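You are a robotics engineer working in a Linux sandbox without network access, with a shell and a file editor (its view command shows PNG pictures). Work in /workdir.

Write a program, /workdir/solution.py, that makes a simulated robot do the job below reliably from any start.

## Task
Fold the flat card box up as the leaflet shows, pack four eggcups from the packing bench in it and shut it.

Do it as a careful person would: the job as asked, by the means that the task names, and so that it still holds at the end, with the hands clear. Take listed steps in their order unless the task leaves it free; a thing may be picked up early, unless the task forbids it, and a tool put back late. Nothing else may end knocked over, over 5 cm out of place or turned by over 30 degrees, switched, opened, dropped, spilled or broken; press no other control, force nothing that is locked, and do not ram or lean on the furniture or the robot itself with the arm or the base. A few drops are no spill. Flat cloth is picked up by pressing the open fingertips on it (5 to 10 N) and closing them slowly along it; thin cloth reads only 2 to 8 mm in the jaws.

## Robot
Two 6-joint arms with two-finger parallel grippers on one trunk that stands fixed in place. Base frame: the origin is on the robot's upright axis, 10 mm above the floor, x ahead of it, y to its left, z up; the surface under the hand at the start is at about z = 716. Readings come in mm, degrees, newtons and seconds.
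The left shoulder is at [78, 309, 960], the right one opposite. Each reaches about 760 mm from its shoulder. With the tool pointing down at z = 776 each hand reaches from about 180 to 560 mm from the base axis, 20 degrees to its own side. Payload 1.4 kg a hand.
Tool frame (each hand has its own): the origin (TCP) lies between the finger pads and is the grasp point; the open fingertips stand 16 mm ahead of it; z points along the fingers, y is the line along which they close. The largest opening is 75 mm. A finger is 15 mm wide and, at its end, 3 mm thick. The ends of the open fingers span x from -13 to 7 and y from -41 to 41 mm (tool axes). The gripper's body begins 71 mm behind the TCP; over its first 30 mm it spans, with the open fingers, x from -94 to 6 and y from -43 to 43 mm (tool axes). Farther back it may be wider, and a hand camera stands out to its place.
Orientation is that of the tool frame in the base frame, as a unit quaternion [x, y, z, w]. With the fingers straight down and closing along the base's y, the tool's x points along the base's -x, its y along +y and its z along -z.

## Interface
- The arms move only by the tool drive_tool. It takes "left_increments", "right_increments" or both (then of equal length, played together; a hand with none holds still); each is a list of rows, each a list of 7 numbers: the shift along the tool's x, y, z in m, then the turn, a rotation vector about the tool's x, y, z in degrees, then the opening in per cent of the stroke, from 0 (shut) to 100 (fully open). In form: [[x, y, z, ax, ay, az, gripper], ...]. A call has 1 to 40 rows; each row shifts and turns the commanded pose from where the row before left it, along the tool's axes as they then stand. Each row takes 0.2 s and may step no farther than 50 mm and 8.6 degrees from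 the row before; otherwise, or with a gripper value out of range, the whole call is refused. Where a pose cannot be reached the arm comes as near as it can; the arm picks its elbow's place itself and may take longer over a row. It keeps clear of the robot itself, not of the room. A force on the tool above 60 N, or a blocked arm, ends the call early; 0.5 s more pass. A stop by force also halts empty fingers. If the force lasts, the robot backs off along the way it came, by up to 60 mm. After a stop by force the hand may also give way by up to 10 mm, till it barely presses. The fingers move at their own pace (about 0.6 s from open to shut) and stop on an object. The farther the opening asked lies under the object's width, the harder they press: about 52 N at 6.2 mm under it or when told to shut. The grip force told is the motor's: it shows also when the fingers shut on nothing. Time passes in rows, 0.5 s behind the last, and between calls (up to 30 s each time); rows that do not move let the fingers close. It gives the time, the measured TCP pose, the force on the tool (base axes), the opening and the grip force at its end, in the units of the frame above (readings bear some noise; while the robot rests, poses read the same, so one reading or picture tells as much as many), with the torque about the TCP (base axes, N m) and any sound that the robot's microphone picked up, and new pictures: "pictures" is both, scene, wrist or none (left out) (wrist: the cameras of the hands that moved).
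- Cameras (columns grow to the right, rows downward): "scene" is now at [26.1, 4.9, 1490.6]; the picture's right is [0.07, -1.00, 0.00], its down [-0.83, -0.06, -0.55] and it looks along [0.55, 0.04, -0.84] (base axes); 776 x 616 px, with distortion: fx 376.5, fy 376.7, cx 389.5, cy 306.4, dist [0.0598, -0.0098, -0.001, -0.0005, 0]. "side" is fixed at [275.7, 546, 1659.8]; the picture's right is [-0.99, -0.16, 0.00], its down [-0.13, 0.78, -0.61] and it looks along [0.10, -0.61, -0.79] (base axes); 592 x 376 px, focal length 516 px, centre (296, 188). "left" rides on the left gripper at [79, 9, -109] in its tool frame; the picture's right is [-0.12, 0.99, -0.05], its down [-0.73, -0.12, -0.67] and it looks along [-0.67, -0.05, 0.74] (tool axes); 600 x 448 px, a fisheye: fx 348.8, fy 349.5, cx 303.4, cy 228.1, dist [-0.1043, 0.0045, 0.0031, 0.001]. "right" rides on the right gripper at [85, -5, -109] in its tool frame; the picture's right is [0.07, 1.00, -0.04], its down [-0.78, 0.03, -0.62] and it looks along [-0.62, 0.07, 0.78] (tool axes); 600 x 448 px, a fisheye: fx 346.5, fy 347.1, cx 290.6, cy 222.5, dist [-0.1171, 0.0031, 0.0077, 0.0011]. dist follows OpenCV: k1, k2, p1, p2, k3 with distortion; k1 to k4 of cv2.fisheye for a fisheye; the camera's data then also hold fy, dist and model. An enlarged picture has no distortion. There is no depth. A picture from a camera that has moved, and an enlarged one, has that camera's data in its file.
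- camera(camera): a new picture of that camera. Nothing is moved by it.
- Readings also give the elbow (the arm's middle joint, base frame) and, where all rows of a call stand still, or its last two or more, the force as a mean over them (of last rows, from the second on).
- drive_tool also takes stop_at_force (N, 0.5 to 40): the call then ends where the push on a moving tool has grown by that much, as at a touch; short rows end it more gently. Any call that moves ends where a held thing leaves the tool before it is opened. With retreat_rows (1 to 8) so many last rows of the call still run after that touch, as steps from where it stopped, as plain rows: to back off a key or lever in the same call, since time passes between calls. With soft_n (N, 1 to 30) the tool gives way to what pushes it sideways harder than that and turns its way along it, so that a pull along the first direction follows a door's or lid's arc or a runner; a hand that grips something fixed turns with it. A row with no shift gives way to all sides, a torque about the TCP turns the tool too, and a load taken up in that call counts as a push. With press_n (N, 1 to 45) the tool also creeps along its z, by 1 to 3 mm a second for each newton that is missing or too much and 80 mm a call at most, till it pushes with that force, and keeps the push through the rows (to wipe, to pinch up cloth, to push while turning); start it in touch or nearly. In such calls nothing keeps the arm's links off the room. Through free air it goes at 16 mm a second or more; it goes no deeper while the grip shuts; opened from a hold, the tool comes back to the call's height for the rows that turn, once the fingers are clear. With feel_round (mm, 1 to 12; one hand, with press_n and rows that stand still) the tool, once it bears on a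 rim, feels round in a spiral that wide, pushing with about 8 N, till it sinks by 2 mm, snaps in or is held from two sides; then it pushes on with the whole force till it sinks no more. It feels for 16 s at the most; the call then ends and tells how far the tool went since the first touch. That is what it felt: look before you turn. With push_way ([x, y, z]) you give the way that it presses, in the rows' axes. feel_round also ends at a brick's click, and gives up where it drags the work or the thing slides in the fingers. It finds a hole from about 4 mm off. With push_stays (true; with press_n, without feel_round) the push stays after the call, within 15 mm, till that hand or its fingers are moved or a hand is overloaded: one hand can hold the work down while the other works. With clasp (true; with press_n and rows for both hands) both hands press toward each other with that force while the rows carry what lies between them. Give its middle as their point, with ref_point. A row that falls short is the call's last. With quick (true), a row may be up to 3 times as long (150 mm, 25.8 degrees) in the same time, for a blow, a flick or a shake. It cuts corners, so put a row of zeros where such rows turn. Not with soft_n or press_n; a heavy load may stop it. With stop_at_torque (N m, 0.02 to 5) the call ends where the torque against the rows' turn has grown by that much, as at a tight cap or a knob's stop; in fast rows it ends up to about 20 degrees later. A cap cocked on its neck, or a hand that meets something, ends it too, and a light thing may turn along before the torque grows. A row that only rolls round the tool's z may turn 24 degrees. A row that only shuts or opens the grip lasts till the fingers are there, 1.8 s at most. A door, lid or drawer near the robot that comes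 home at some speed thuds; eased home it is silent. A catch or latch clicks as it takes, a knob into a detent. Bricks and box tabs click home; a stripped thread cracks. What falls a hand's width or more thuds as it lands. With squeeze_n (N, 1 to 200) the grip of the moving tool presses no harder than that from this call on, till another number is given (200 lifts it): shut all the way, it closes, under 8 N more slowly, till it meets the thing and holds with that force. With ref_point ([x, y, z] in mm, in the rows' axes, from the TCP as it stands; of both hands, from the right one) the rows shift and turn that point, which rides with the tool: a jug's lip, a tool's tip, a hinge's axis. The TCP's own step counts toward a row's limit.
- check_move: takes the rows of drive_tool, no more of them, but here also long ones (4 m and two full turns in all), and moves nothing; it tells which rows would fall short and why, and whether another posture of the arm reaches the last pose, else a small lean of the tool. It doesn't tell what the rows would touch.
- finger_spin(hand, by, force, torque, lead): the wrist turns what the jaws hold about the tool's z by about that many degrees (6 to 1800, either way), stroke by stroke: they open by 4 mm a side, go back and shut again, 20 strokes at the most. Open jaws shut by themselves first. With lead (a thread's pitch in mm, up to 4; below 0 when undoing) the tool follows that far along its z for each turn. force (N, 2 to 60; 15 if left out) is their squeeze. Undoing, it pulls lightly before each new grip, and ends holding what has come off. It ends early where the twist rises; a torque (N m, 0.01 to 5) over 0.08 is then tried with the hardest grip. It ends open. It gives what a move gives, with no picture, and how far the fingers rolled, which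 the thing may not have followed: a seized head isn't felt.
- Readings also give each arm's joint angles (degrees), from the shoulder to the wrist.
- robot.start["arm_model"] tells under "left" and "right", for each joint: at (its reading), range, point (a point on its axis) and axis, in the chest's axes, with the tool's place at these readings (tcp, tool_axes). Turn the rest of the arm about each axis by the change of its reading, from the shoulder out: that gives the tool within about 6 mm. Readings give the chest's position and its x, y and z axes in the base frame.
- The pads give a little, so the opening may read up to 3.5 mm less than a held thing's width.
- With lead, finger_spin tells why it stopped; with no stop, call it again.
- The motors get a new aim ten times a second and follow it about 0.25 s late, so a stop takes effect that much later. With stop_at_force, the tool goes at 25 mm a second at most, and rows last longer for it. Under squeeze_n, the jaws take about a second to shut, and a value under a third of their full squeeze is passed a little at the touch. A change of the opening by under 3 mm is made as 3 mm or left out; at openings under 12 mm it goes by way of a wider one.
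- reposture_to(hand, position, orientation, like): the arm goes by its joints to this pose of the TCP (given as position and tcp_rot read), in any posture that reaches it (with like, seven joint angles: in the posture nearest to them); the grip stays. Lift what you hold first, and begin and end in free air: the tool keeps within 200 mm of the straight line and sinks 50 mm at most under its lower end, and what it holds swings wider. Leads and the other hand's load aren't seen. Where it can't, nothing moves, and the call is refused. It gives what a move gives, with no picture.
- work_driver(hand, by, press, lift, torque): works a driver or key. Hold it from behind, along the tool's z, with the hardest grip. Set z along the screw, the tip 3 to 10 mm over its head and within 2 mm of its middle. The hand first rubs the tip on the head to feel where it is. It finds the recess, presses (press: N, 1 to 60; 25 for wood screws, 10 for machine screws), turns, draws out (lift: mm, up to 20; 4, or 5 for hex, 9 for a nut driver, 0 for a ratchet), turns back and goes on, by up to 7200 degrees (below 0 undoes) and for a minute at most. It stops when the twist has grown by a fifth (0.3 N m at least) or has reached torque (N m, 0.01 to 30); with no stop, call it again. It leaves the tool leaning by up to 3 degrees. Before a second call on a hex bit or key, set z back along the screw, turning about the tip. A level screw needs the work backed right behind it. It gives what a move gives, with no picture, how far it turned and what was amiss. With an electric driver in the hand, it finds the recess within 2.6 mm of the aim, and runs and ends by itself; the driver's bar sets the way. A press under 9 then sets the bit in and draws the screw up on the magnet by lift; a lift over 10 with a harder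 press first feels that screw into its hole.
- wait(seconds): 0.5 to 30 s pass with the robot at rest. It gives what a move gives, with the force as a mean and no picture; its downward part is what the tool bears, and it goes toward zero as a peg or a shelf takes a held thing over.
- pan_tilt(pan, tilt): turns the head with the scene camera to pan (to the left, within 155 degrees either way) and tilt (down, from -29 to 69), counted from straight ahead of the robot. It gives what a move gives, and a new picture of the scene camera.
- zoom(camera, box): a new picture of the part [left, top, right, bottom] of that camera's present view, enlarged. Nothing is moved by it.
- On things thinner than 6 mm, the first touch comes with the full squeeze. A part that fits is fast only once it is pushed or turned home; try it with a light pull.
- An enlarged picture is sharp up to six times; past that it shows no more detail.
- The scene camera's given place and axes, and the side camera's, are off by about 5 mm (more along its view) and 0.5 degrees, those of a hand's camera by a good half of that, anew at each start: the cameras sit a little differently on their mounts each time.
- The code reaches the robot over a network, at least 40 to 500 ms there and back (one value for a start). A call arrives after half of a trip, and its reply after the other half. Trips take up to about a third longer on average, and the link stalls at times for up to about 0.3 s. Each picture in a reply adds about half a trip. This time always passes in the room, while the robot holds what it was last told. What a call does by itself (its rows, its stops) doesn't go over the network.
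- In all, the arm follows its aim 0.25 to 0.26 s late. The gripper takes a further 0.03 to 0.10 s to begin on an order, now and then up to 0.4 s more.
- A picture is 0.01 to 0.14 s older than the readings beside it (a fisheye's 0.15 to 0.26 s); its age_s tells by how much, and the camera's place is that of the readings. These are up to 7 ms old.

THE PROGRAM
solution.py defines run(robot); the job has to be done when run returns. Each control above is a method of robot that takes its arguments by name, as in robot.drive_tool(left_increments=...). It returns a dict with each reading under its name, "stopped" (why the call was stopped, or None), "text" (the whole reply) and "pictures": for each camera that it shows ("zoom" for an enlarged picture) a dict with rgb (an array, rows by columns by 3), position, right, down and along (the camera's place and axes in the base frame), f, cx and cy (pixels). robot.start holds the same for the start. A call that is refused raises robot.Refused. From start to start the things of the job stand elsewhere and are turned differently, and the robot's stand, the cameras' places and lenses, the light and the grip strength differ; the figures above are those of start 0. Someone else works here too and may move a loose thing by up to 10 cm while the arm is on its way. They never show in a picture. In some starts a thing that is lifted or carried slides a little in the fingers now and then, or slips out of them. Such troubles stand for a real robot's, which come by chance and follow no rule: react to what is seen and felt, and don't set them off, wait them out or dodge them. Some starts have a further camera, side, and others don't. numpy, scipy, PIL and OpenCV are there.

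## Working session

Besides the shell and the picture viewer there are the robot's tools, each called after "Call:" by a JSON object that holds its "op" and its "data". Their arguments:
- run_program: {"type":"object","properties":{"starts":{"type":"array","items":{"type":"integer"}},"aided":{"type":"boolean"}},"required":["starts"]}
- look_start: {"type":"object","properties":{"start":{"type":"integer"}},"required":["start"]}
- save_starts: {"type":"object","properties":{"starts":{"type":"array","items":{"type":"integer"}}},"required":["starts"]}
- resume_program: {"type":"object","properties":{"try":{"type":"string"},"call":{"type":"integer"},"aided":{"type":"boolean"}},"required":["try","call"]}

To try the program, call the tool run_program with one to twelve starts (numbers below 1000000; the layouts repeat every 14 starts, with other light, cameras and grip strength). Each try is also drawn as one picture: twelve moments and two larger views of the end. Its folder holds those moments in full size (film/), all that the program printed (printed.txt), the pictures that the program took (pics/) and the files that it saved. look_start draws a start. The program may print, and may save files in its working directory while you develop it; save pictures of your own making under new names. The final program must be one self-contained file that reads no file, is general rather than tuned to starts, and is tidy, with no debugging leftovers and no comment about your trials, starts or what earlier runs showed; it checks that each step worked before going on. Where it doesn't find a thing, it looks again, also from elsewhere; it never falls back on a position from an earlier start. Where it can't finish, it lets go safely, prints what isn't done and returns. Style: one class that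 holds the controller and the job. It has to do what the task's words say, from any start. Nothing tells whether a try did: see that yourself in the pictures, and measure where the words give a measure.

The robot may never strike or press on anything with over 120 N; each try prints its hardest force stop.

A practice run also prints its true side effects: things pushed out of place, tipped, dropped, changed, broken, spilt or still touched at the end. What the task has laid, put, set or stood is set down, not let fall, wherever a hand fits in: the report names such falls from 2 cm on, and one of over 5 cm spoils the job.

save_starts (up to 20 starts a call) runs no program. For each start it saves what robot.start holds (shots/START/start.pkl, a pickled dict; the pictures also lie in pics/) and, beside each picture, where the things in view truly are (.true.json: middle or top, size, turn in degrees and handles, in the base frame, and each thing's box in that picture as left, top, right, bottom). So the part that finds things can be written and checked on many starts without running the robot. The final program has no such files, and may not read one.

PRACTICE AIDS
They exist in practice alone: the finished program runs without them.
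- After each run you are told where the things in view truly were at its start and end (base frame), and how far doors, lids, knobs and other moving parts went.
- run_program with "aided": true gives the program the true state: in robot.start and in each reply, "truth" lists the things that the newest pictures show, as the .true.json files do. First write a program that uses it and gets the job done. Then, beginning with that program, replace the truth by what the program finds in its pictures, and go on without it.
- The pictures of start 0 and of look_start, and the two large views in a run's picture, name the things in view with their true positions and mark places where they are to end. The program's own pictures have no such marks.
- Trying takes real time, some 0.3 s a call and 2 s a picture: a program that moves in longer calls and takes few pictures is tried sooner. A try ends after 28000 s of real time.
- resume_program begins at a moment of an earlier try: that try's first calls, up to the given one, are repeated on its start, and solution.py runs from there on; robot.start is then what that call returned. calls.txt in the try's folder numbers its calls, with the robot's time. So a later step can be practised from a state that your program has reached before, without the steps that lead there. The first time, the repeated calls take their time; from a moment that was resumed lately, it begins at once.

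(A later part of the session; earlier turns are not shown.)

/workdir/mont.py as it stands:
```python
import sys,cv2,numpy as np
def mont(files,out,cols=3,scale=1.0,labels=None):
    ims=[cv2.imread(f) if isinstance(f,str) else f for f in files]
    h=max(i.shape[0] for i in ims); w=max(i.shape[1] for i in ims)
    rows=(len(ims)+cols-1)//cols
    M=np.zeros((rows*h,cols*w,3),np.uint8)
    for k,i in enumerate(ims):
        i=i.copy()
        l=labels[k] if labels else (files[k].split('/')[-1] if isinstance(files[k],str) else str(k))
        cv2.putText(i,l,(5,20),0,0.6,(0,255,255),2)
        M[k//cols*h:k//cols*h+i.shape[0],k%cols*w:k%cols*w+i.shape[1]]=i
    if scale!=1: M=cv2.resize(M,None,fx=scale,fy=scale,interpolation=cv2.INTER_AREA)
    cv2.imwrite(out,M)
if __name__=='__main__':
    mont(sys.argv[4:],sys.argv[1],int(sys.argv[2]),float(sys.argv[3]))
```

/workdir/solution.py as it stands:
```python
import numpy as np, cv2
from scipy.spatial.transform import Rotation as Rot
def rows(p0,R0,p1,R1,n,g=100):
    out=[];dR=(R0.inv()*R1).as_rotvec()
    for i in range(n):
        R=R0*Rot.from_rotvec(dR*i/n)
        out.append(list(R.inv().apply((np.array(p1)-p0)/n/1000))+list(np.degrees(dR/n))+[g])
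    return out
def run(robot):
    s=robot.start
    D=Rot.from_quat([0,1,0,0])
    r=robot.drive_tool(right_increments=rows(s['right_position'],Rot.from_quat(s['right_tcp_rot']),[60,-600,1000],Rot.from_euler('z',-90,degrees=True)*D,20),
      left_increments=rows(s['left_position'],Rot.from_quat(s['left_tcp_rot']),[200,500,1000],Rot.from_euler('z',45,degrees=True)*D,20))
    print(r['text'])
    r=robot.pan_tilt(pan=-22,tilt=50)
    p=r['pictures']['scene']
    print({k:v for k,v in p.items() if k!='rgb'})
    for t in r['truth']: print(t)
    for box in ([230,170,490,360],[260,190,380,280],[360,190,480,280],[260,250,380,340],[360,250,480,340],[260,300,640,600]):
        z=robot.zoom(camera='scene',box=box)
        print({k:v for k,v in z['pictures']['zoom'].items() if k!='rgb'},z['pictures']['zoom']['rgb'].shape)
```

View /workdir/tmp/a.png

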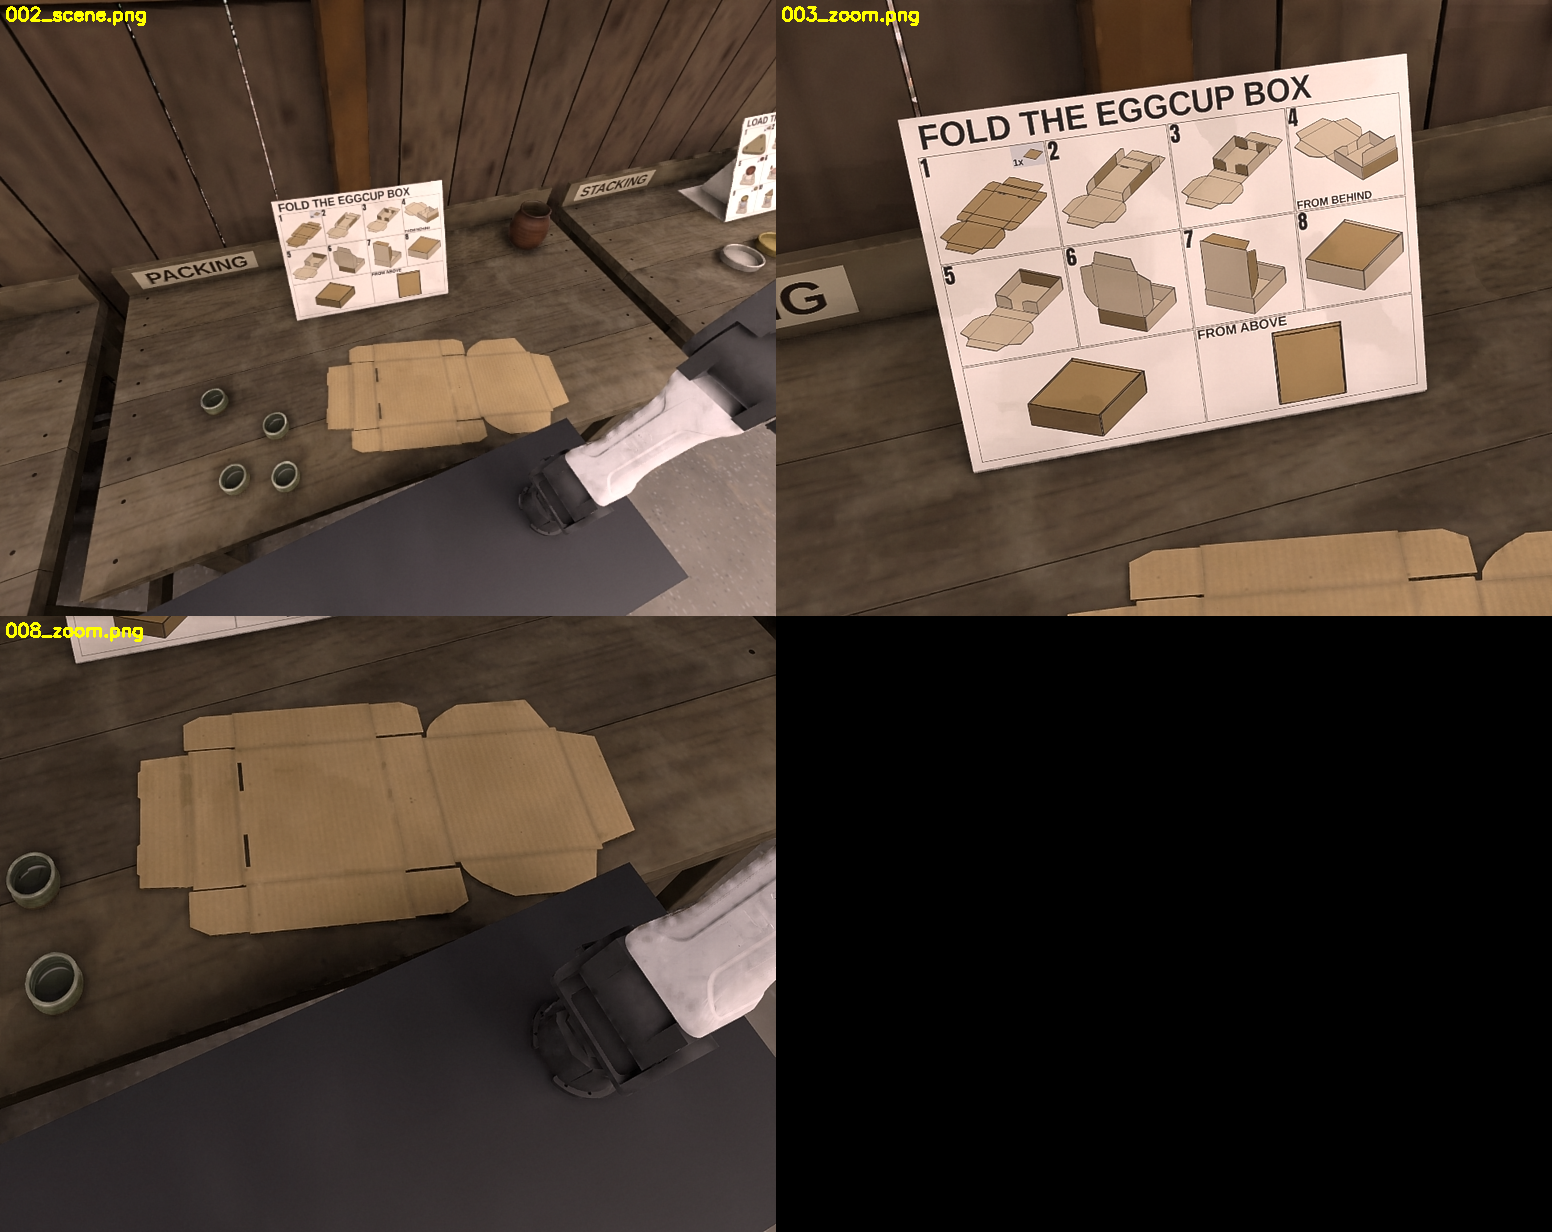

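```bash
cd /workdir; python3 mont.py tmp/a.png 2 1.2 runs/003_start0/pics/00[4567]_zoom.png; grep name runs/003_start0/printed.txt | grep card
```

```text
{'name': 'flat card box', 'centre': [380.0, -240.0, 717.0], 'size': [163.0, 173.0, 3.0], 'yaw': 163.0, 'tilt': 0, 'foot_top_z': [715.0, 718.0]}
{'name': 'flat card box inside', 'top': [379.0, -241.0, 718.0], 'size': [136.0, 136.0], 'yaw': 163.0}
{'name': 'flat card box lid flap', 'centre': [286.0, -547.0, 717.0], 'handles': [[282.0, -561.0, 717.0]], 'moves': 'turns', 'axis': [-0.96, 0.29, 0.0], 'pivot': [292.0, -527.0, 717.0], 'now': 0.0, 'shut_open': [90.0, 0.0]}
{'name': 'flat card box right lid wing', 'centre': [222.0, -424.0, 717.0], 'handles': [[204.0, -431.0, 717.0]], 'moves': 'turns', 'axis': [0.29, 0.96, 0.0], 'pivot': [242.0, -427.0, 717.0], 'now': 0.0, 'shut_open': [90.0, 0.0]}
{'name': 'flat card box lid', 'centre': [315.0, -449.0, 717.0], 'moves': 'turns', 'axis': [-0.96, 0.29, 0.0], 'pivot': [339.0, -371.0, 717.0], 'now': 0.0, 'shut_open': [90.0, 0.0]}
{'name': 'flat card box right back ear', 'centre': [245.0, -315.0, 717.0], 'handles': [[242.0, -338.0, 717.0]], 'moves': 'turns', 'axis': [-0.96, 0.29, 0.0], 'pivot': [252.0, -288.0, 717.0], 'now': 0.0, 'shut_open': [90.0, 0.0]}
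```

View /workdir/tmp/a.png

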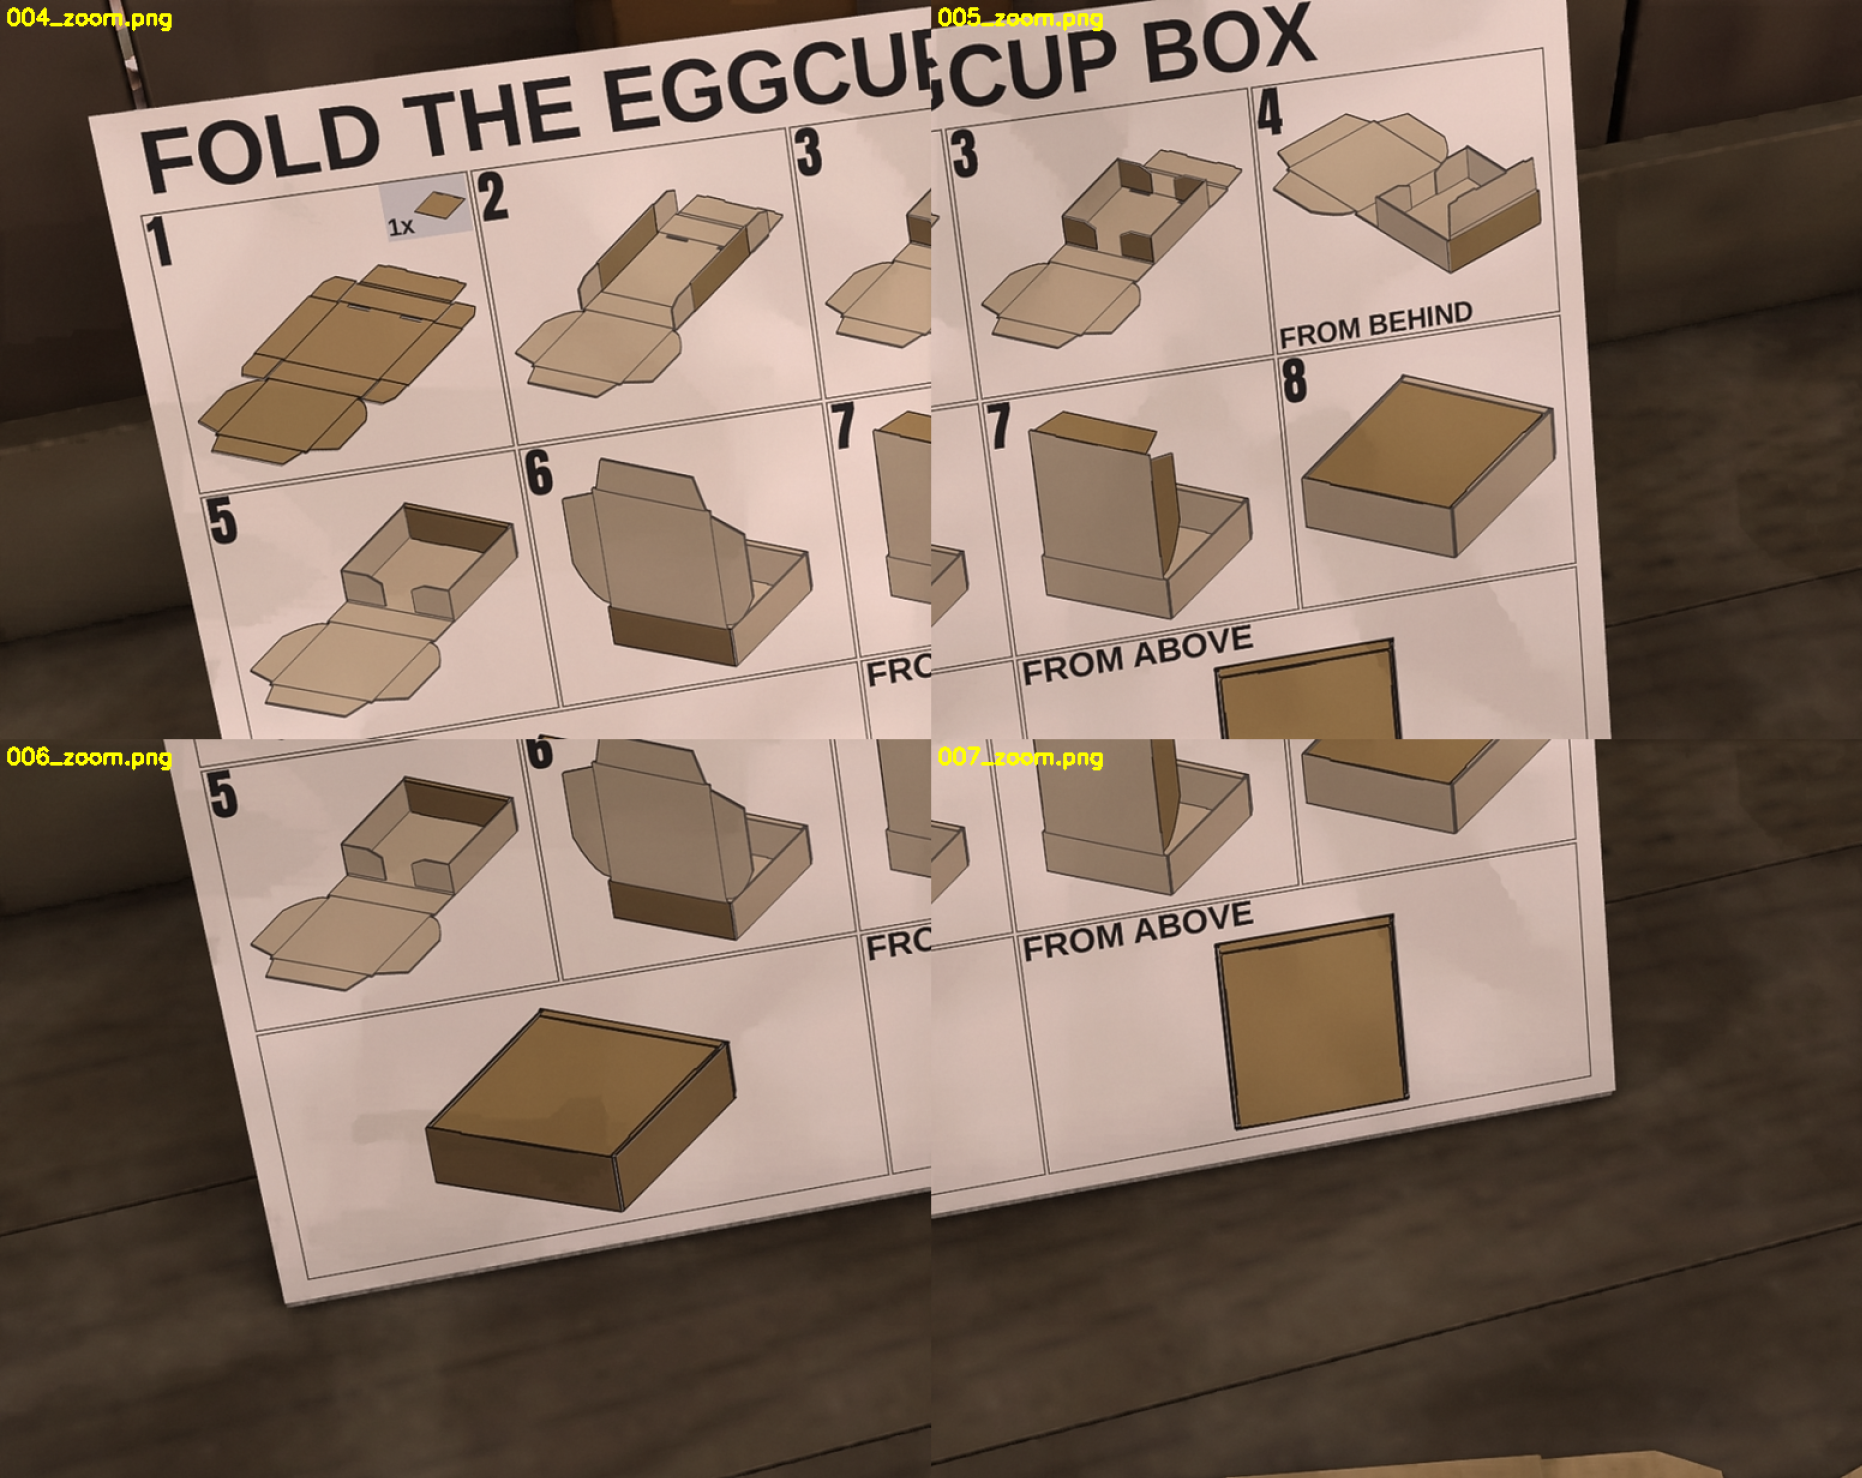

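View /workdir/runs/003_start0/film.png

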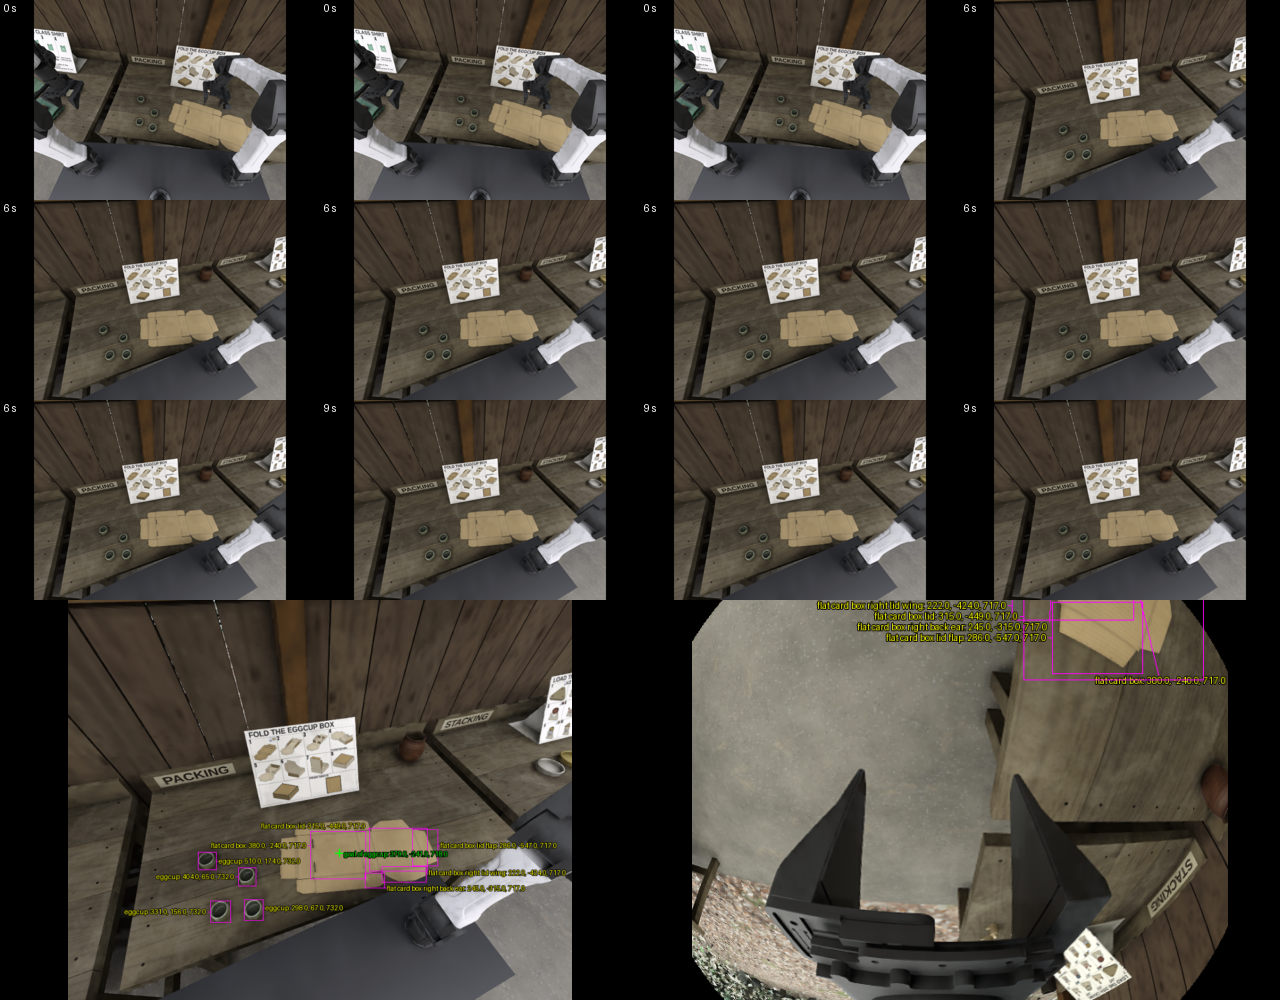

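```bash
cd /workdir; cat > geo.py <<'E'
import numpy as np, cv2, json
from scipy.spatial.transform import Rotation as Rot
def load(path):
    c=json.load(open(path+'.json')); c={k:(np.array(v) if isinstance(v,list) else v) for k,v in c.items()}
    c['rgb']=cv2.imread(path+'.png')[:,:,::-1].copy(); return c
def proj(c,P):
    R=np.array([c['right'],c['down'],c['along']]); q=(np.asarray(P,float)-c['position'])@R.T
    x,y=q[...,0]/q[...,2],q[...,1]/q[...,2]
    if c.get('model')=='fisheye':
        r=np.hypot(q[...,0],q[...,1])+1e-12; t=np.arctan2(r,q[...,2]); k=c['dist']
        td=t*(1+k[0]*t**2+k[1]*t**4+k[2]*t**6+k[3]*t**8); x,y=q[...,0]/r*td,q[...,1]/r*td
    elif 'dist' in c:
        k=c['dist']; r2=x*x+y*y; s=1+k[0]*r2+k[1]*r2**2+k[4]*r2**3
        x,y=x*s+2*k[2]*x*y+k[3]*(r2+2*x*x),y*s+k[2]*(r2+2*y*y)+2*k[3]*x*y
    return np.stack([c['f']*x+c['cx'],c.get('fy',c['f'])*y+c['cy']],-1)
E
python3 -c "
from geo import *
c=load('runs/003_start0/pics/008_zoom')
th=np.radians(-17); s=3
Y,X=np.meshgrid(230-np.arange(600*s)/s,160-np.arange(320*s)/s)
P=np.stack([380+X*np.cos(th)-Y*np.sin(th),-240+X*np.sin(th)+Y*np.cos(th),0*X+718],-1)
uv=proj(c,P).astype(np.float32)
im=cv2.remap(c['rgb'][:,:,::-1],uv[...,0],uv[...,1],cv2.INTER_CUBIC)
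im=cv2.convertScaleAbs(im,alpha=1.5)
for y in range(-350,230,50): cv2.line(im,((230-y)*s,0),((230-y)*s,15),(0,255,0)); cv2.putText(im,str(y),((230-y)*s,30),0,0.5,(0,255,0))
for x in range(-150,160,50): cv2.line(im,(0,(160-x)*s),(15,(160-x)*s),(0,255,0)); cv2.putText(im,str(x),(20,(160-x)*s),0,0.5,(0,255,0))
cv2.imwrite('tmp/a.png',im)
"
```

```text
(no output)
```

View /workdir/tmp/a.png

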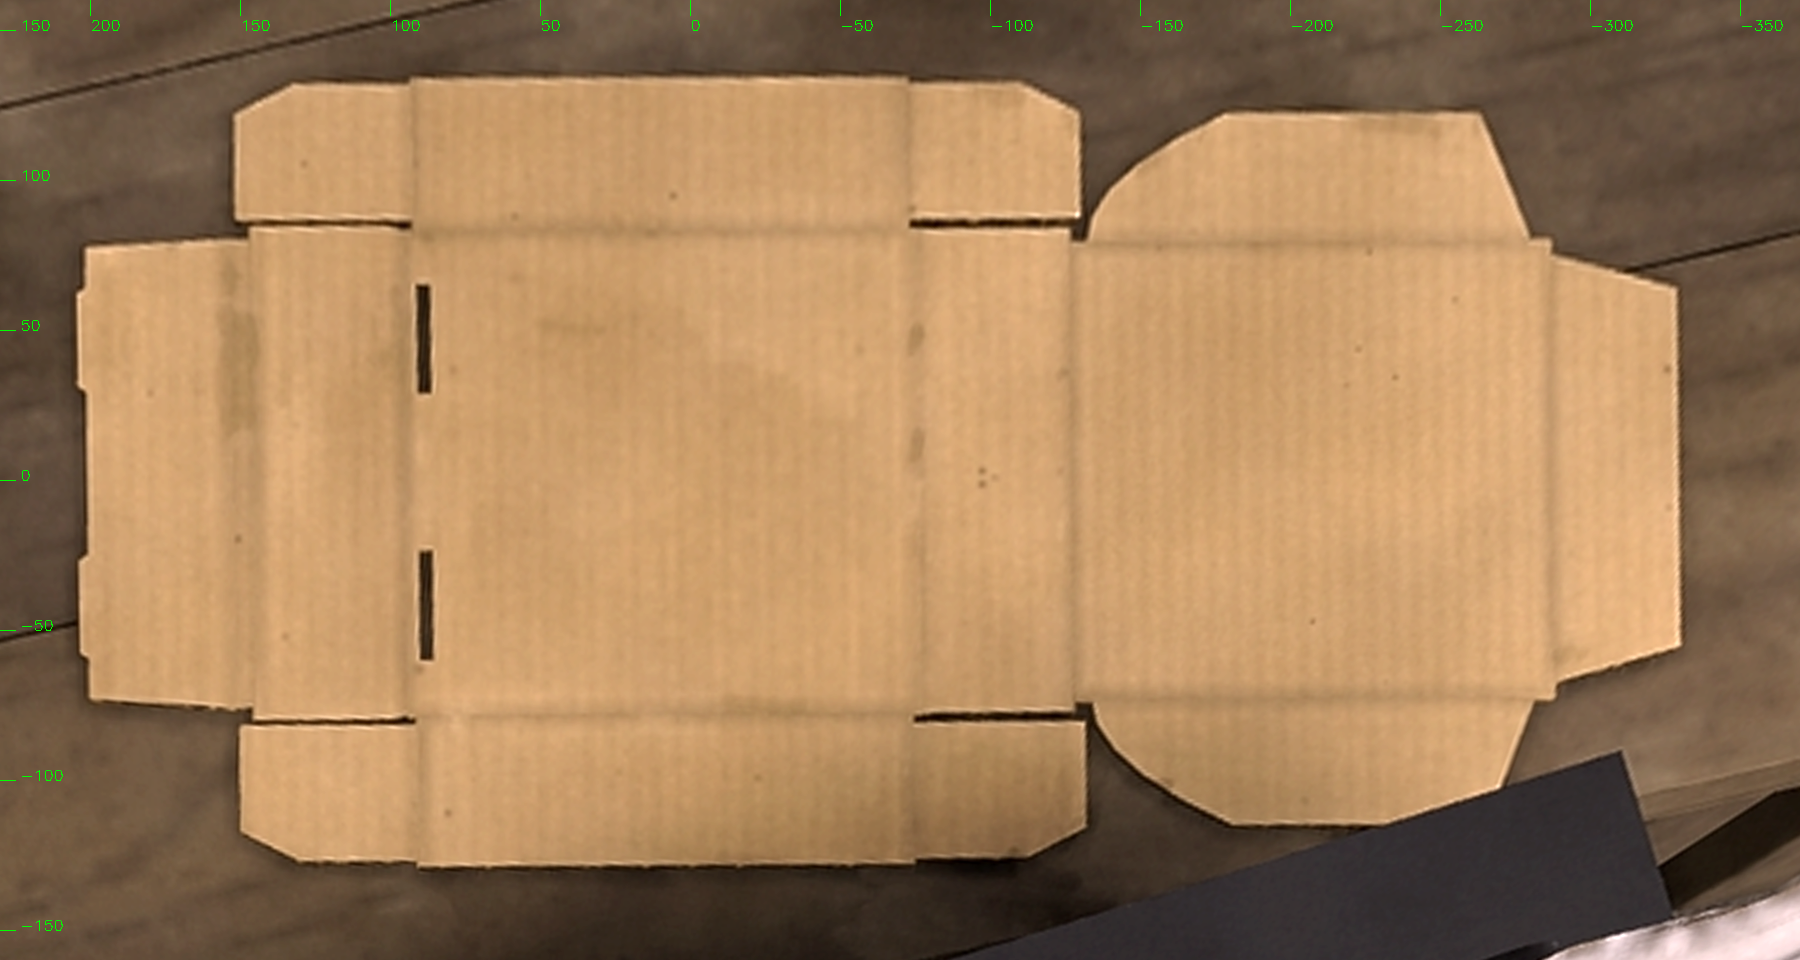

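```bash
cd /workdir
cat > lib0.py <<'E'
import numpy as np, cv2, pickle
from scipy.spatial.transform import Rotation as Rot
from scipy.optimize import least_squares
np.set_printoptions(precision=1,suppress=True,linewidth=200)
def rot(axis,deg):
    a=np.asarray(axis,float); a=a/np.linalg.norm(a); t=np.radians(deg)
    K=np.array([[0,-a[2],a[1]],[a[2],0,-a[0]],[-a[1],a[0],0]])
    return np.eye(3)+np.sin(t)*K+(1-np.cos(t))*K@K
def rotvec(R): return np.degrees(Rot.from_matrix(R).as_rotvec())
def unrotvec(v): return Rot.from_rotvec(np.radians(v)).as_matrix()
EX,EY,EZ=np.eye(3)
DOWN=np.diag([-1.,1,-1])
J6=[0,1,3,4,5,6]
class Kin:
    def __init__(s,m,chest):
        s.at=np.array(m['at'])[J6]; s.rng=np.array(m['range'])[J6]; s.pt=np.array(m['point'])[J6]+chest
        s.ax=np.array(m['axis'])[J6]; s.ax/=np.linalg.norm(s.ax,axis=1)[:,None]
        s.tcp=np.array(m['tcp'])+chest; s.R=Rot.from_matrix(np.array(m['tool_axes']).T).as_matrix()
    def fk(s,q,full=False):
        R=np.eye(3); t=np.zeros(3); P=[];A=[]
        for i in range(6):
            P.append(R@s.pt[i]+t); A.append(R@s.ax[i])
            Ri=rot(s.ax[i],q[i]-s.at[i]); t=R@(s.pt[i]-Ri@s.pt[i])+t; R=R@Ri
        if full: return R@s.tcp+t,R@s.R,np.array(P),np.array(A)
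        return R@s.tcp+t,R@s.R
    def ik(s,p,R,q=None):
        if q is None:
            q=np.array([np.degrees(np.arctan2(p[1]-s.pt[0][1],p[0]-s.pt[0][0]))*s.ax[0][2],45,90,45,90,0.])
        q=np.array(q,float)
        for _ in range(40):
            p0,R0,P,A=s.fk(q,True)
            e=np.r_[p-p0,np.radians(rotvec(R@R0.T))*200]
            if np.linalg.norm(e)<0.02: break
            J=np.r_[np.cross(A,p0-P).T,A.T*200]
            d=np.degrees(np.linalg.solve(J.T@J+20*np.eye(6),J.T@e))
            q=np.clip(q+d*min(1,25/np.abs(d).max()),s.rng[:,0],s.rng[:,1])
        return q,np.linalg.norm(e)
def ori(yaw,tilt=0,way=0):
    """tool down, turned by yaw, fingers then leaning by tilt toward azimuth way"""
    w=np.radians(way)
    return rot([np.sin(w),-np.cos(w),0],tilt)@rot(EZ,yaw)@DOWN
class Bot:
    def __init__(s,robot):
        s.robot=robot; s.r=robot.start
        s.cmd={h:s.pose(h) for h in('left','right')}
        s.g={h:min(100,s.r[h+'_opening']/.749) for h in('left','right')}
        if 'arm_model' in s.r: s.kin={h:Kin(s.r['arm_model'][h],np.array(s.r['chest position'])) for h in s.cmd}
    def pose(s,h): return np.array(s.r[h+'_position']),Rot.from_quat(s.r[h+'_tcp_rot']).as_matrix()
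    def q(s,h): return np.array(s.r[h+'_joint angles'])[J6]
    def F(s,h): return np.array(s.r[h+'_contact_force'])
    def move(s,step=30,turn=7,**kw):
        W={h:kw.pop(h) for h in('left','right') if h in kw}
        n=max(len(w) for w in W.values()); rows={h:[] for h in W}; 
        for k in range(n):
            m=1;seg={}
            for h,w in W.items():
                p,R,g=w[min(k,len(w)-1)]; p0,R0=s.cmd[h]
                p=p0 if p is None else np.array(p,float); R=R0 if R is None else R
                v=rotvec(R0.T@R); seg[h]=(p0,R0,p,v)
                m=max(m,int(np.ceil(np.linalg.norm(p-p0)/step)),int(np.ceil(np.linalg.norm(v)/turn)))
                s.cmd[h]=(p,R)
                if g is not None: s.g[h]=g
            for h,(p0,R0,p,v) in seg.items():
                for i in range(m):
                    rows[h].append([*((R0@unrotvec(v*i/m)).T@(p-p0)/m/1000),*(v/m),s.g[h]])
        N=len(next(iter(rows.values())))
        for a in range(0,N,40):
            k=dict(kw)
            if a+40<N: k.pop('pictures',None)
            s.r=s.robot.drive_tool(**{h+'_increments':[[float(x) for x in r] for r in rows[h][a:a+40]] for h in W},**k)
            if s.r['stopped']:
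                print('STOP',s.r['stopped'])
                for h in W: s.cmd[h]=s.pose(h)
                break
        return s.r
E
cat > e1.py <<'E'
def run(robot):
    b=Bot(robot); T={t['name']:t for t in robot.start['truth']}
    c=np.array(T['flat card box']['centre']); log=[robot.start]
    park={'right':([60,-600,1000],ori(-90),100),'left':([150,560,1000],ori(70),100)}
    b.move(right=[park['right']],left=[park['left']])
    log.append(robot.pan_tilt(pan=-20,tilt=60))
    log.append(robot.zoom(camera='scene',box=[250,190,600,460]))
    rng=np.random.default_rng(1)
    for h in('right','left'):
        sh=b.kin[h].pt[0]; az=np.degrees(np.arctan2(*(c-sh)[1::-1])); n=0
        b.move(**{h:[(sh*[1,1,0]+rot(EZ,az)@[330,0,950],ori(az),100)]})
        while n<22:
            p=c+[rng.uniform(-120,80),rng.uniform(-100,150),rng.uniform(70,170)]
            az=np.degrees(np.arctan2(*(p-sh)[1::-1]))
            R=ori(az+rng.uniform(-95,95),rng.uniform(0,35),az+rng.uniform(-100,100))
            q,e=b.kin[h].ik(p,R)
            cam=p+R@[82,0,-109]; d=R@[-.35,0,.93]; hit=cam+d*(c[2]-cam[2])/d[2]
            if e>0.1 or np.min(np.abs(b.kin[h].rng-q[:,None]))<6 or np.linalg.norm(hit-c+[0,40,0])>130: continue
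            n+=1
            r=b.move(**{h:[(p,R,100),(p,R,100),(p,R,100)]},pictures='wrist'); r['cmd']=(h,p,R); log.append(r)
            pm,Rm=b.pose(h); pf,Rf=b.kin[h].fk(b.q(h))
            print(h,q,'dq',b.q(h)-q,'dp',pm-p,'fk',pf-pm,rotvec(Rf@Rm.T),'F',b.F(h),file=open('log.txt','a'))
        b.move(**{h:[(sh*[1,1,0]+rot(EZ,az)@[330,0,950],ori(az),100),park[h]]})
    pickle.dump(log,open('log.pkl','wb'))
E
cat lib0.py e1.py > solution.py
```

```text
(no output)
```

Call:
{"op": "run_program", "data": {"starts": [4], "aided": true}}

```text
start 4: the program ran to its end; ended at 157 s after 51 calls; force stops 0; side effects: none; picture: runs/004_start4/film.png
truly, at the start (base frame, mm): flat card box middle [351.0, -161.0, 718.0], turned 171.0 degrees; eggcup middle [532.0, 34.0, 735.0], turned -174.0 degrees; flat card box inside top [351.0, -163.0, 720.0], turned 171.0 degrees; eggcup middle [316.0, 134.0, 735.0], turned 69.0 degrees; eggcup middle [448.0, 103.0, 735.0], turned 138.0 degrees; eggcup middle [262.0, 31.0, 735.0], turned -32.0 degrees; flat card box right side middle [245.0, -144.0, 718.0], turned to -0.0 degrees (shut 90.0, open 0.0); flat card box inner wall middle [377.0, 7.0, 718.0], turned to -0.0 degrees (shut 90.0, open 0.0); flat card box wall top middle [373.0, -22.0, 718.0], turned to -0.0 degrees (shut 90.0, open 0.0); flat card box right back ear middle [228.0, -255.0, 718.0], turned to 0.0 degrees (shut 90.0, open 0.0); flat card box back wall middle [334.0, -272.0, 718.0], turned to -0.0 degrees (shut 90.0, open 0.0); flat card box right front ear middle [263.0, -33.0, 718.0], turned to -0.0 degrees (shut 90.0, open 0.0); flat card box front wall middle [369.0, -50.0, 718.0], turned to -0.0 degrees (shut 90.0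, open 0.0); flat card box left side middle [457.0, -178.0, 718.0], turned to -0.0 degrees (shut 90.0, open 0.0); flat card box left back ear middle [440.0, -288.0, 718.0], turned to 0.0 degrees (shut 90.0, open 0.0); flat card box left front ear middle [474.0, -66.0, 718.0], turned to -0.0 degrees (shut 90.0, open 0.0)
truly, at the end (base frame, mm): flat card box middle [351.0, -161.0, 718.0], turned 171.0 degrees; eggcup middle [532.0, 34.0, 735.0], turned -174.0 degrees; flat card box inside top [351.0, -163.0, 720.0], turned 171.0 degrees; eggcup middle [316.0, 134.0, 735.0], turned 69.0 degrees; eggcup middle [448.0, 103.0, 735.0], turned 138.0 degrees; eggcup middle [262.0, 31.0, 735.0], turned -32.0 degrees; flat card box lid flap middle [301.0, -479.0, 718.0], turned to 0.0 degrees (shut 90.0, open 0.0); flat card box right lid wing middle [221.0, -366.0, 718.0], turned to 0.0 degrees (shut 90.0, open 0.0); flat card box lid middle [317.0, -378.0, 718.0], turned to 0.0 degrees (shut 90.0, open 0.0)
truly, parts that move: flat card box right side turns from 90 (shut) to 0 (open) degrees: -0 at the start, -0 to -0 on the way, -0 at the end; flat card box inner wall turns from 90 (shut) to 0 (open) degrees: -0 at the start, -0 to -0 on the way, -0 at the end; flat card box wall top turns from 90 (shut) to 0 (open) degrees: -0 at the start, -0 to -0 on the way, -0 at the end; flat card box right back ear turns from 90 (shut) to 0 (open) degrees: 0 at the start, 0 to 0 on the way, 0 at the end; flat card box back wall turns from 90 (shut) to 0 (open) degrees: -0 at the start, -0 to -0 on the way, -0 at the end; flat card box right front ear turns from 90 (shut) to 0 (open) degrees: -0 at the start, -0 to -0 on the way, -0 at the end; flat card box front wall turns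 from 90 (shut) to 0 (open) degrees: -0 at the start, -0 to -0 on the way, -0 at the end; flat card box left side turns from 90 (shut) to 0 (open) degrees: -0 at the start, -0 to -0 on the way, -0 at the end
```

```bash
cd /workdir; ls runs/004*; cat runs/004*/log.txt
```

```text
calls.txt
film
film.png
log.pkl
log.txt
pics
printed.txt
solution.py
right [ 12.4  11.5 132.3  10.9  82.1  81.1] dq [ 0.   1.  -0.3 -0.1 -0.3 -0.6] dp [-0.6  1.1 -4.2] fk [ 0.2 -0.2  0.2] [-0. -0. -0.] F [2.4 2.1 0.1]
right [ 10.8  12.6 122.7  51.2  74.3  25.3] dq [-0.5  0.   0.4 -0.8 -0.2 -0.1] dp [ 0.7 -1.5 -2.2] fk [0.4 0.2 0.1] [-0.   0.   0.2] F [-1.6  0.  -1.2]
right [  8.6  13.7 119.4  46.4  68.6 -57.8] dq [ 0.4  0.1  0.3 -0.4  0.4  0.5] dp [-1.   0.4 -1.5] fk [-0.1  0.3 -0.3] [0.  0.1 0.1] F [-1.9  0.   0.4]
right [ 12.7  12.9 115.6  41.8  75.   -7.5] dq [-0.   0.4  0.2  0.2  0.  -0.3] dp [-3.2 -0.9 -3.3] fk [ 0.3 -0.3  0.2] [ 0. -0. -0.] F [-1.1  0.4 -0.9]
right [ 34.4 -29.7 157.2  24.  102.1 -53.2] dq [-0.4  0.3 -0.1 -0.  -0.5  0.3] dp [-0.1 -0.4 -1. ] fk [0.1 0.4 0.3] [-0.  -0.1  0.1] F [0.9 0.9 0.7]
right [ 33.1  -3.7 144.5  26.6 116.6 -21.9] dq [-0.2 -0.7  0.9 -0.7 -0.6 -0.8] dp [-1.5 -0.6 -1.5] fk [ 0.  -0.1 -0.1] [ 0.1  0.1 -0. ] F [-1.1 -2.1  0.1]
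right [ 6.5 34.8 97.6 51.8 66.8 73.5] dq [ 0.  -0.3 -0.  -0.2  0.5 -0.4] dp [ 0.7 -0.8  0.6] fk [ 0.6 -0.1  0.3] [ 0.  -0.1  0.1] F [ 1.3 -0.2  1.2]
right [  6.4  14.4 113.2  41.5  97.3  60.2] dq [-0.2  0.4 -0.3  0.3  0.   0.2] dp [-0.1 -0.6 -1. ] fk [ 0.1 -0.5 -0.3] [0.1 0.1 0. ] F [2.9 0.8 0.9]
right [  8.   13.2 127.3  30.4  91.4  86.6] dq [-0.4  0.4  0.1 -0.1  0.4 -0.4] dp [-0.4 -3.1 -2.4] fk [-0.2 -0.2 -0.5] [-0.1  0.2 -0.1] F [ 1.2  0.2 -1.4]
right [  5.4  32.5 103.8  39.5  82.   71.7] dq [ 0.  -0.7  0.5 -0.4  0.7  0.2] dp [ 0.6 -1.3  2.3] fk [-0.2 -0.5 -0.5] [-0.   0.  -0.1] F [-3.9 -0.1  0.4]
right [ 12.8  10.  132.1  14.9  93.4  14.2] dq [-0.2  0.7 -0.5  0.4 -0.   0.2] dp [-0.2 -0.9 -2.2] fk [0.4 0.3 0.2] [ 0.   0.1 -0. ] F [ 2.9 -0.1 -0.4]
right [ 16.1  -0.5 145.5  25.   85.5  26.9] dq [ 0.3  0.5 -1.   0.5  0.9  0. ] dp [ 3.7 -0.   1.2] fk [ 0.1 -0.3 -0.1] [-0.1  0.1  0.1] F [ 2.5 -0.4  0. ]
right [ 30.8  35.8 101.1  41.4  97.2   4.9] dq [-0.2 -0.8  1.  -0.7 -0.2  0.4] dp [-1.6 -1.1  1. ] fk [ 0.3  0.  -0.1] [-0. -0.  0.] F [-3.  -1.4  0.6]
right [ 53.4  33.3 103.7  40.5 108.2 -38.9] dq [-0.1  0.9  0.1 -0.3 -0.2  0.2] dp [-1.3 -1.8 -5.9] fk [0.4 0.6 0.2] [ 0.1 -0.1  0.1] F [ 1.3  2.  -0.6]
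right [ 25.4  35.1  96.   45.7  87.1 -61.4] dq [ 0.3 -0.5  1.  -1.   0.7  0.3] dp [-0.8 -0.5 -0.4] fk [-0.1  0.3 -0.1] [0.  0.1 0. ] F [-3.1 -1.6  0.4]
right [ 33.2  13.  130.6  37.6  76.4 -65.1] dq [-0.1  1.1 -0.6  0.1  0.7  0.3] dp [ 1.8 -2.2 -2.8] fk [0.2 0.4 0.1] [-0.   0.1  0. ] F [ 3.   0.8 -1.8]
right [ 47.5  16.5 139.    4.2 117.9  10. ] dq [-0.5 -0.4  1.  -0.7 -0.5 -1. ] dp [-1.7 -4.7 -1.7] fk [0.3 0.1 0.2] [ 0. -0. -0.] F [-0.9 -1.7  1.1]
right [ 31.9  30.4 106.7  42.5  90.4 -70. ] dq [ 0.3 -0.4  0.3 -0.2  0.6  0.4] dp [-0.3 -0.4  1.9] fk [ 0.   0.3 -0.1] [-0. -0.  0.] F [-2.6 -0.8  0.6]
right [ 11.9 -15.4 152.9  19.2  74.6  10.7] dq [ 0.2  0.2 -0.5  0.7  0.5 -0.3] dp [ 0.3 -0.8  0.5] fk [-0.1 -0.  -0.1] [-0.1  0.1  0.1] F [2.2 2.2 0.6]
right [ 24.3   0.7 133.6  45.9  84.5 -14.8] dq [-0.1 -0.2  0.3 -0.2 -0.1  0.2] dp [-1.  -0.4 -1. ] fk [ 0.3 -0.   0.4] [-0.  -0.   0.1] F [-2.1 -0.7 -0.8]
right [ 50.5  19.1 127.7  32.2  99.6 -30.4] dq [-0.1 -0.3  0.7 -0.1 -0.4  0. ] dp [-2.9 -2.4 -1. ] fk [-0.1 -0.   0.1] [-0.   0.   0.1] F [-1.  -2.4  1. ]
right [ 15.3  11.  137.3  34.7  74.5 -16.8] dq [-0.   0.5 -0.3 -0.   0.6 -0.6] dp [ 1.6 -1.9 -1.1] fk [ 0.   0.1 -0.3] [-0.1 -0.   0.1] F [1.5 1.1 0.6]
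left [63.9 74.7 27.1 72.4 83.  15.7] dq [ 0.1 -1.4  2.4 -1.3  0.6  0.1] dp [0.8 0.6 1.5] fk [0.1 0.3 0.1] [ 0.1  0.1 -0. ] F [-3.6  6.7  0.9]
left [ 58.2  64.   47.   69.   89.3 -20.1] dq [-0.1  1.  -0.3  0.  -0.4  0.6] dp [-1.5  1.3 -7.1] fk [0.  0.1 0.2] [-0.1  0.1  0.1] F [ 2.9 -4.9 -0.6]
left [57.9 70.9 32.8 77.  75.4 62. ] dq [ -0.3   6.7 -14.2   8.8   9.2 -52.3] dp [38.2 49.9 -9.1] fk [ 0.2  0.1 -0.1] [ 0.  -0.1  0. ] F [-1.8  2.6  0.8]
left [ 58.6  69.   40.1  69.8 117.5  62.9] dq [ -0.7  -9.8  23.8 -44.8  -9.2 -55.8] dp [ 46.2 -51.9  -0.6] fk [-0.1  0.1 -0.3] [ 0.  -0.  -0.1] F [ 2.5 -2.8 -0.6]
left [ 57.7  60.1  54.8  65.4  92.3 -84.6] dq [ -1.3  -0.5   1.6 -17.1  -0.6 -32.7] dp [ 52.1 -69.1  10.6] fk [-0.3 -0.4  0.5] [-0.1 -0.  -0.1] F [-2.7  3.4  0.1]
left [63.3 48.  67.1 50.7 94.2  0.7] dq [ -3.8  -5.3  15.4 -23.1  -8.3 -34.7] dp [ 44.7 -11.2 -13.3] fk [-0.3  0.1 -0.1] [-0.   0.1 -0.1] F [ 3.1 -3.6 -0.5]
left [56.7 58.3 55.1 44.5 95.5 81.1] dq [  0.3  -0.7   2.  -14.9 -12.2 -29.3] dp [-10.1 -38.4  18.8] fk [-0.2 -0.2  0.1] [-0.1  0.1 -0.1] F [-2.6  5.1  0.6]
left [ 68.2  56.6  47.6  72.7  99.4 -38. ] dq [ -3.2 -17.   36.8 -37.8  -1.7 -35. ] dp [ 43.   -6.5 -14.1] fk [-0.2  0.2 -0.4] [ 0.   0.1 -0. ] F [ 2.6 -2.6 -0.3]
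left [67.6 68.  30.9 64.5 92.5  4.3] dq [ -0.3 -20.7  42.1 -34.   -6.  -31.9] dp [6.9 6.5 0.1] fk [ 0.5 -0.   0.1] [-0.  -0.1  0.1] F [-1.3  3.   0.9]
left [66.2 55.5 55.7 57.8 97.7 24.9] dq [ -2.2 -10.7  26.  -31.   -5.9 -34.5] dp [ 30.6  -0.6 -15.7] fk [ 0.3  0.4 -0.2] [-0. -0.  0.] F [ 1.2 -3.7 -0.6]
left [47.6 45.3 80.  45.2 79.3 84.7] dq [ -1.6  16.1 -29.9   7.1  -5.4 -34.1] dp [ 50.7 -40.2   3.4] fk [-0.2  0.  -0.6] [0.1 0.1 0. ] F [-7.2  7.7  0.2]
left [ 67.9  57.6  50.4  62.6  88.  -61.2] dq [ -2.4 -13.1  29.7 -27.   -3.1 -34. ] dp [ 21.9  -4.3 -10.5] fk [-0.  -0.1  0. ] [-0.   0.  -0.1] F [ 1.6 -4.1 -1. ]
left [43.1 43.7 77.6 48.  61.3  4. ] dq [  3.1  29.2 -57.7  31.2   0.3 -45.9] dp [ 55.9 -51.2  -3.2] fk [ 0.3  0.1 -0. ] [-0. -0.  0.] F [-3.3  3.7  1. ]
left [60.7 75.1 27.5 74.  70.2  4.4] dq [  3.2 -13.9  30.5 -21.    7.2 -42.1] dp [ 16.1  15.6 -26. ] fk [ 0.1  0.1 -0.3] [0.  0.  0.1] F [-1.2  2.4 -0.6]
left [40.8 57.9 61.7 48.3 62.4 69.8] dq [ 17.4  20.6 -43.   26.6   9.8 -89.2] dp [-71.2 -40.3 -28.9] fk [ 0.1  0.3 -0.2] [-0.  0.  0.] F [-2.8  4.8  1.3]
left [48.5 50.6 68.  59.9 59.5 67.3] dq [  6.5   3.8   4.6  -9.1  24.9 -94.5] dp [ 41.1  64.9 -94.4] fk [ 0.1  0.4 -0. ] [ 0.1  0.1 -0. ] F [-0.3  2.5 -0.5]
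left [ 56.5  60.2  49.3  67.3  94.9 -83.8] dq [ 10.3 -19.7  56.1 -60.3   5.7 -33.8] dp [-68.8 -41.8 -34.2] fk [ 0.5  0.2 -0.1] [ 0.1 -0.   0.1] F [ 1.1 -2.2 -0.9]
left [ 66.8  51.1  60.3  44.8  94.7 -31.3] dq [  2.9 -13.8  50.5 -43.2   1.9 -70. ] dp [-18.6  44.9 -64. ] fk [0.4 0.1 0.2] [ 0.  -0.   0.1] F [ 2.3 -2.9 -2.5]
left [ 67.5  45.1  73.5  40.4  90.3 -11.1] dq [ -1.2  -9.1  40.6 -36.9   5.5 -73.8] dp [ 37.8  66.8 -62.6] fk [0.1 0.1 0. ] [ 0.1  0.1 -0. ] F [ 1.9 -3.6 -1. ]
left [47.1 57.9 58.8 60.2 64.7 11.2] dq [ 11.2  18.4 -39.   18.8  31.5 -56.8] dp [ 59.2 -23.7  -2.9] fk [0.2 0.  0.5] [-0. -0.  0.] F [-2.4  2.3  0.7]
left [ 65.1  62.1  58.8  43.4 118.  -68.9] dq [  3.3 -10.3  37.9 -50.6  -2.3 -48.2] dp [-25.6 -37.7 -13.6] fk [ 0.  -0.1 -0.1] [-0.  -0.1  0.1] F [ 1.7 -2.  -1.8]
left [42.8 37.6 93.9 32.7 61.1 -5.4] dq [  3.9  16.4 -33.5  28.1  10.5 -45.4] dp [ 52.6 -15.5  -2.2] fk [0.1 0.1 0.4] [ 0.1 -0.1  0. ] F [ 1.3 -0.7 -0.1]
```

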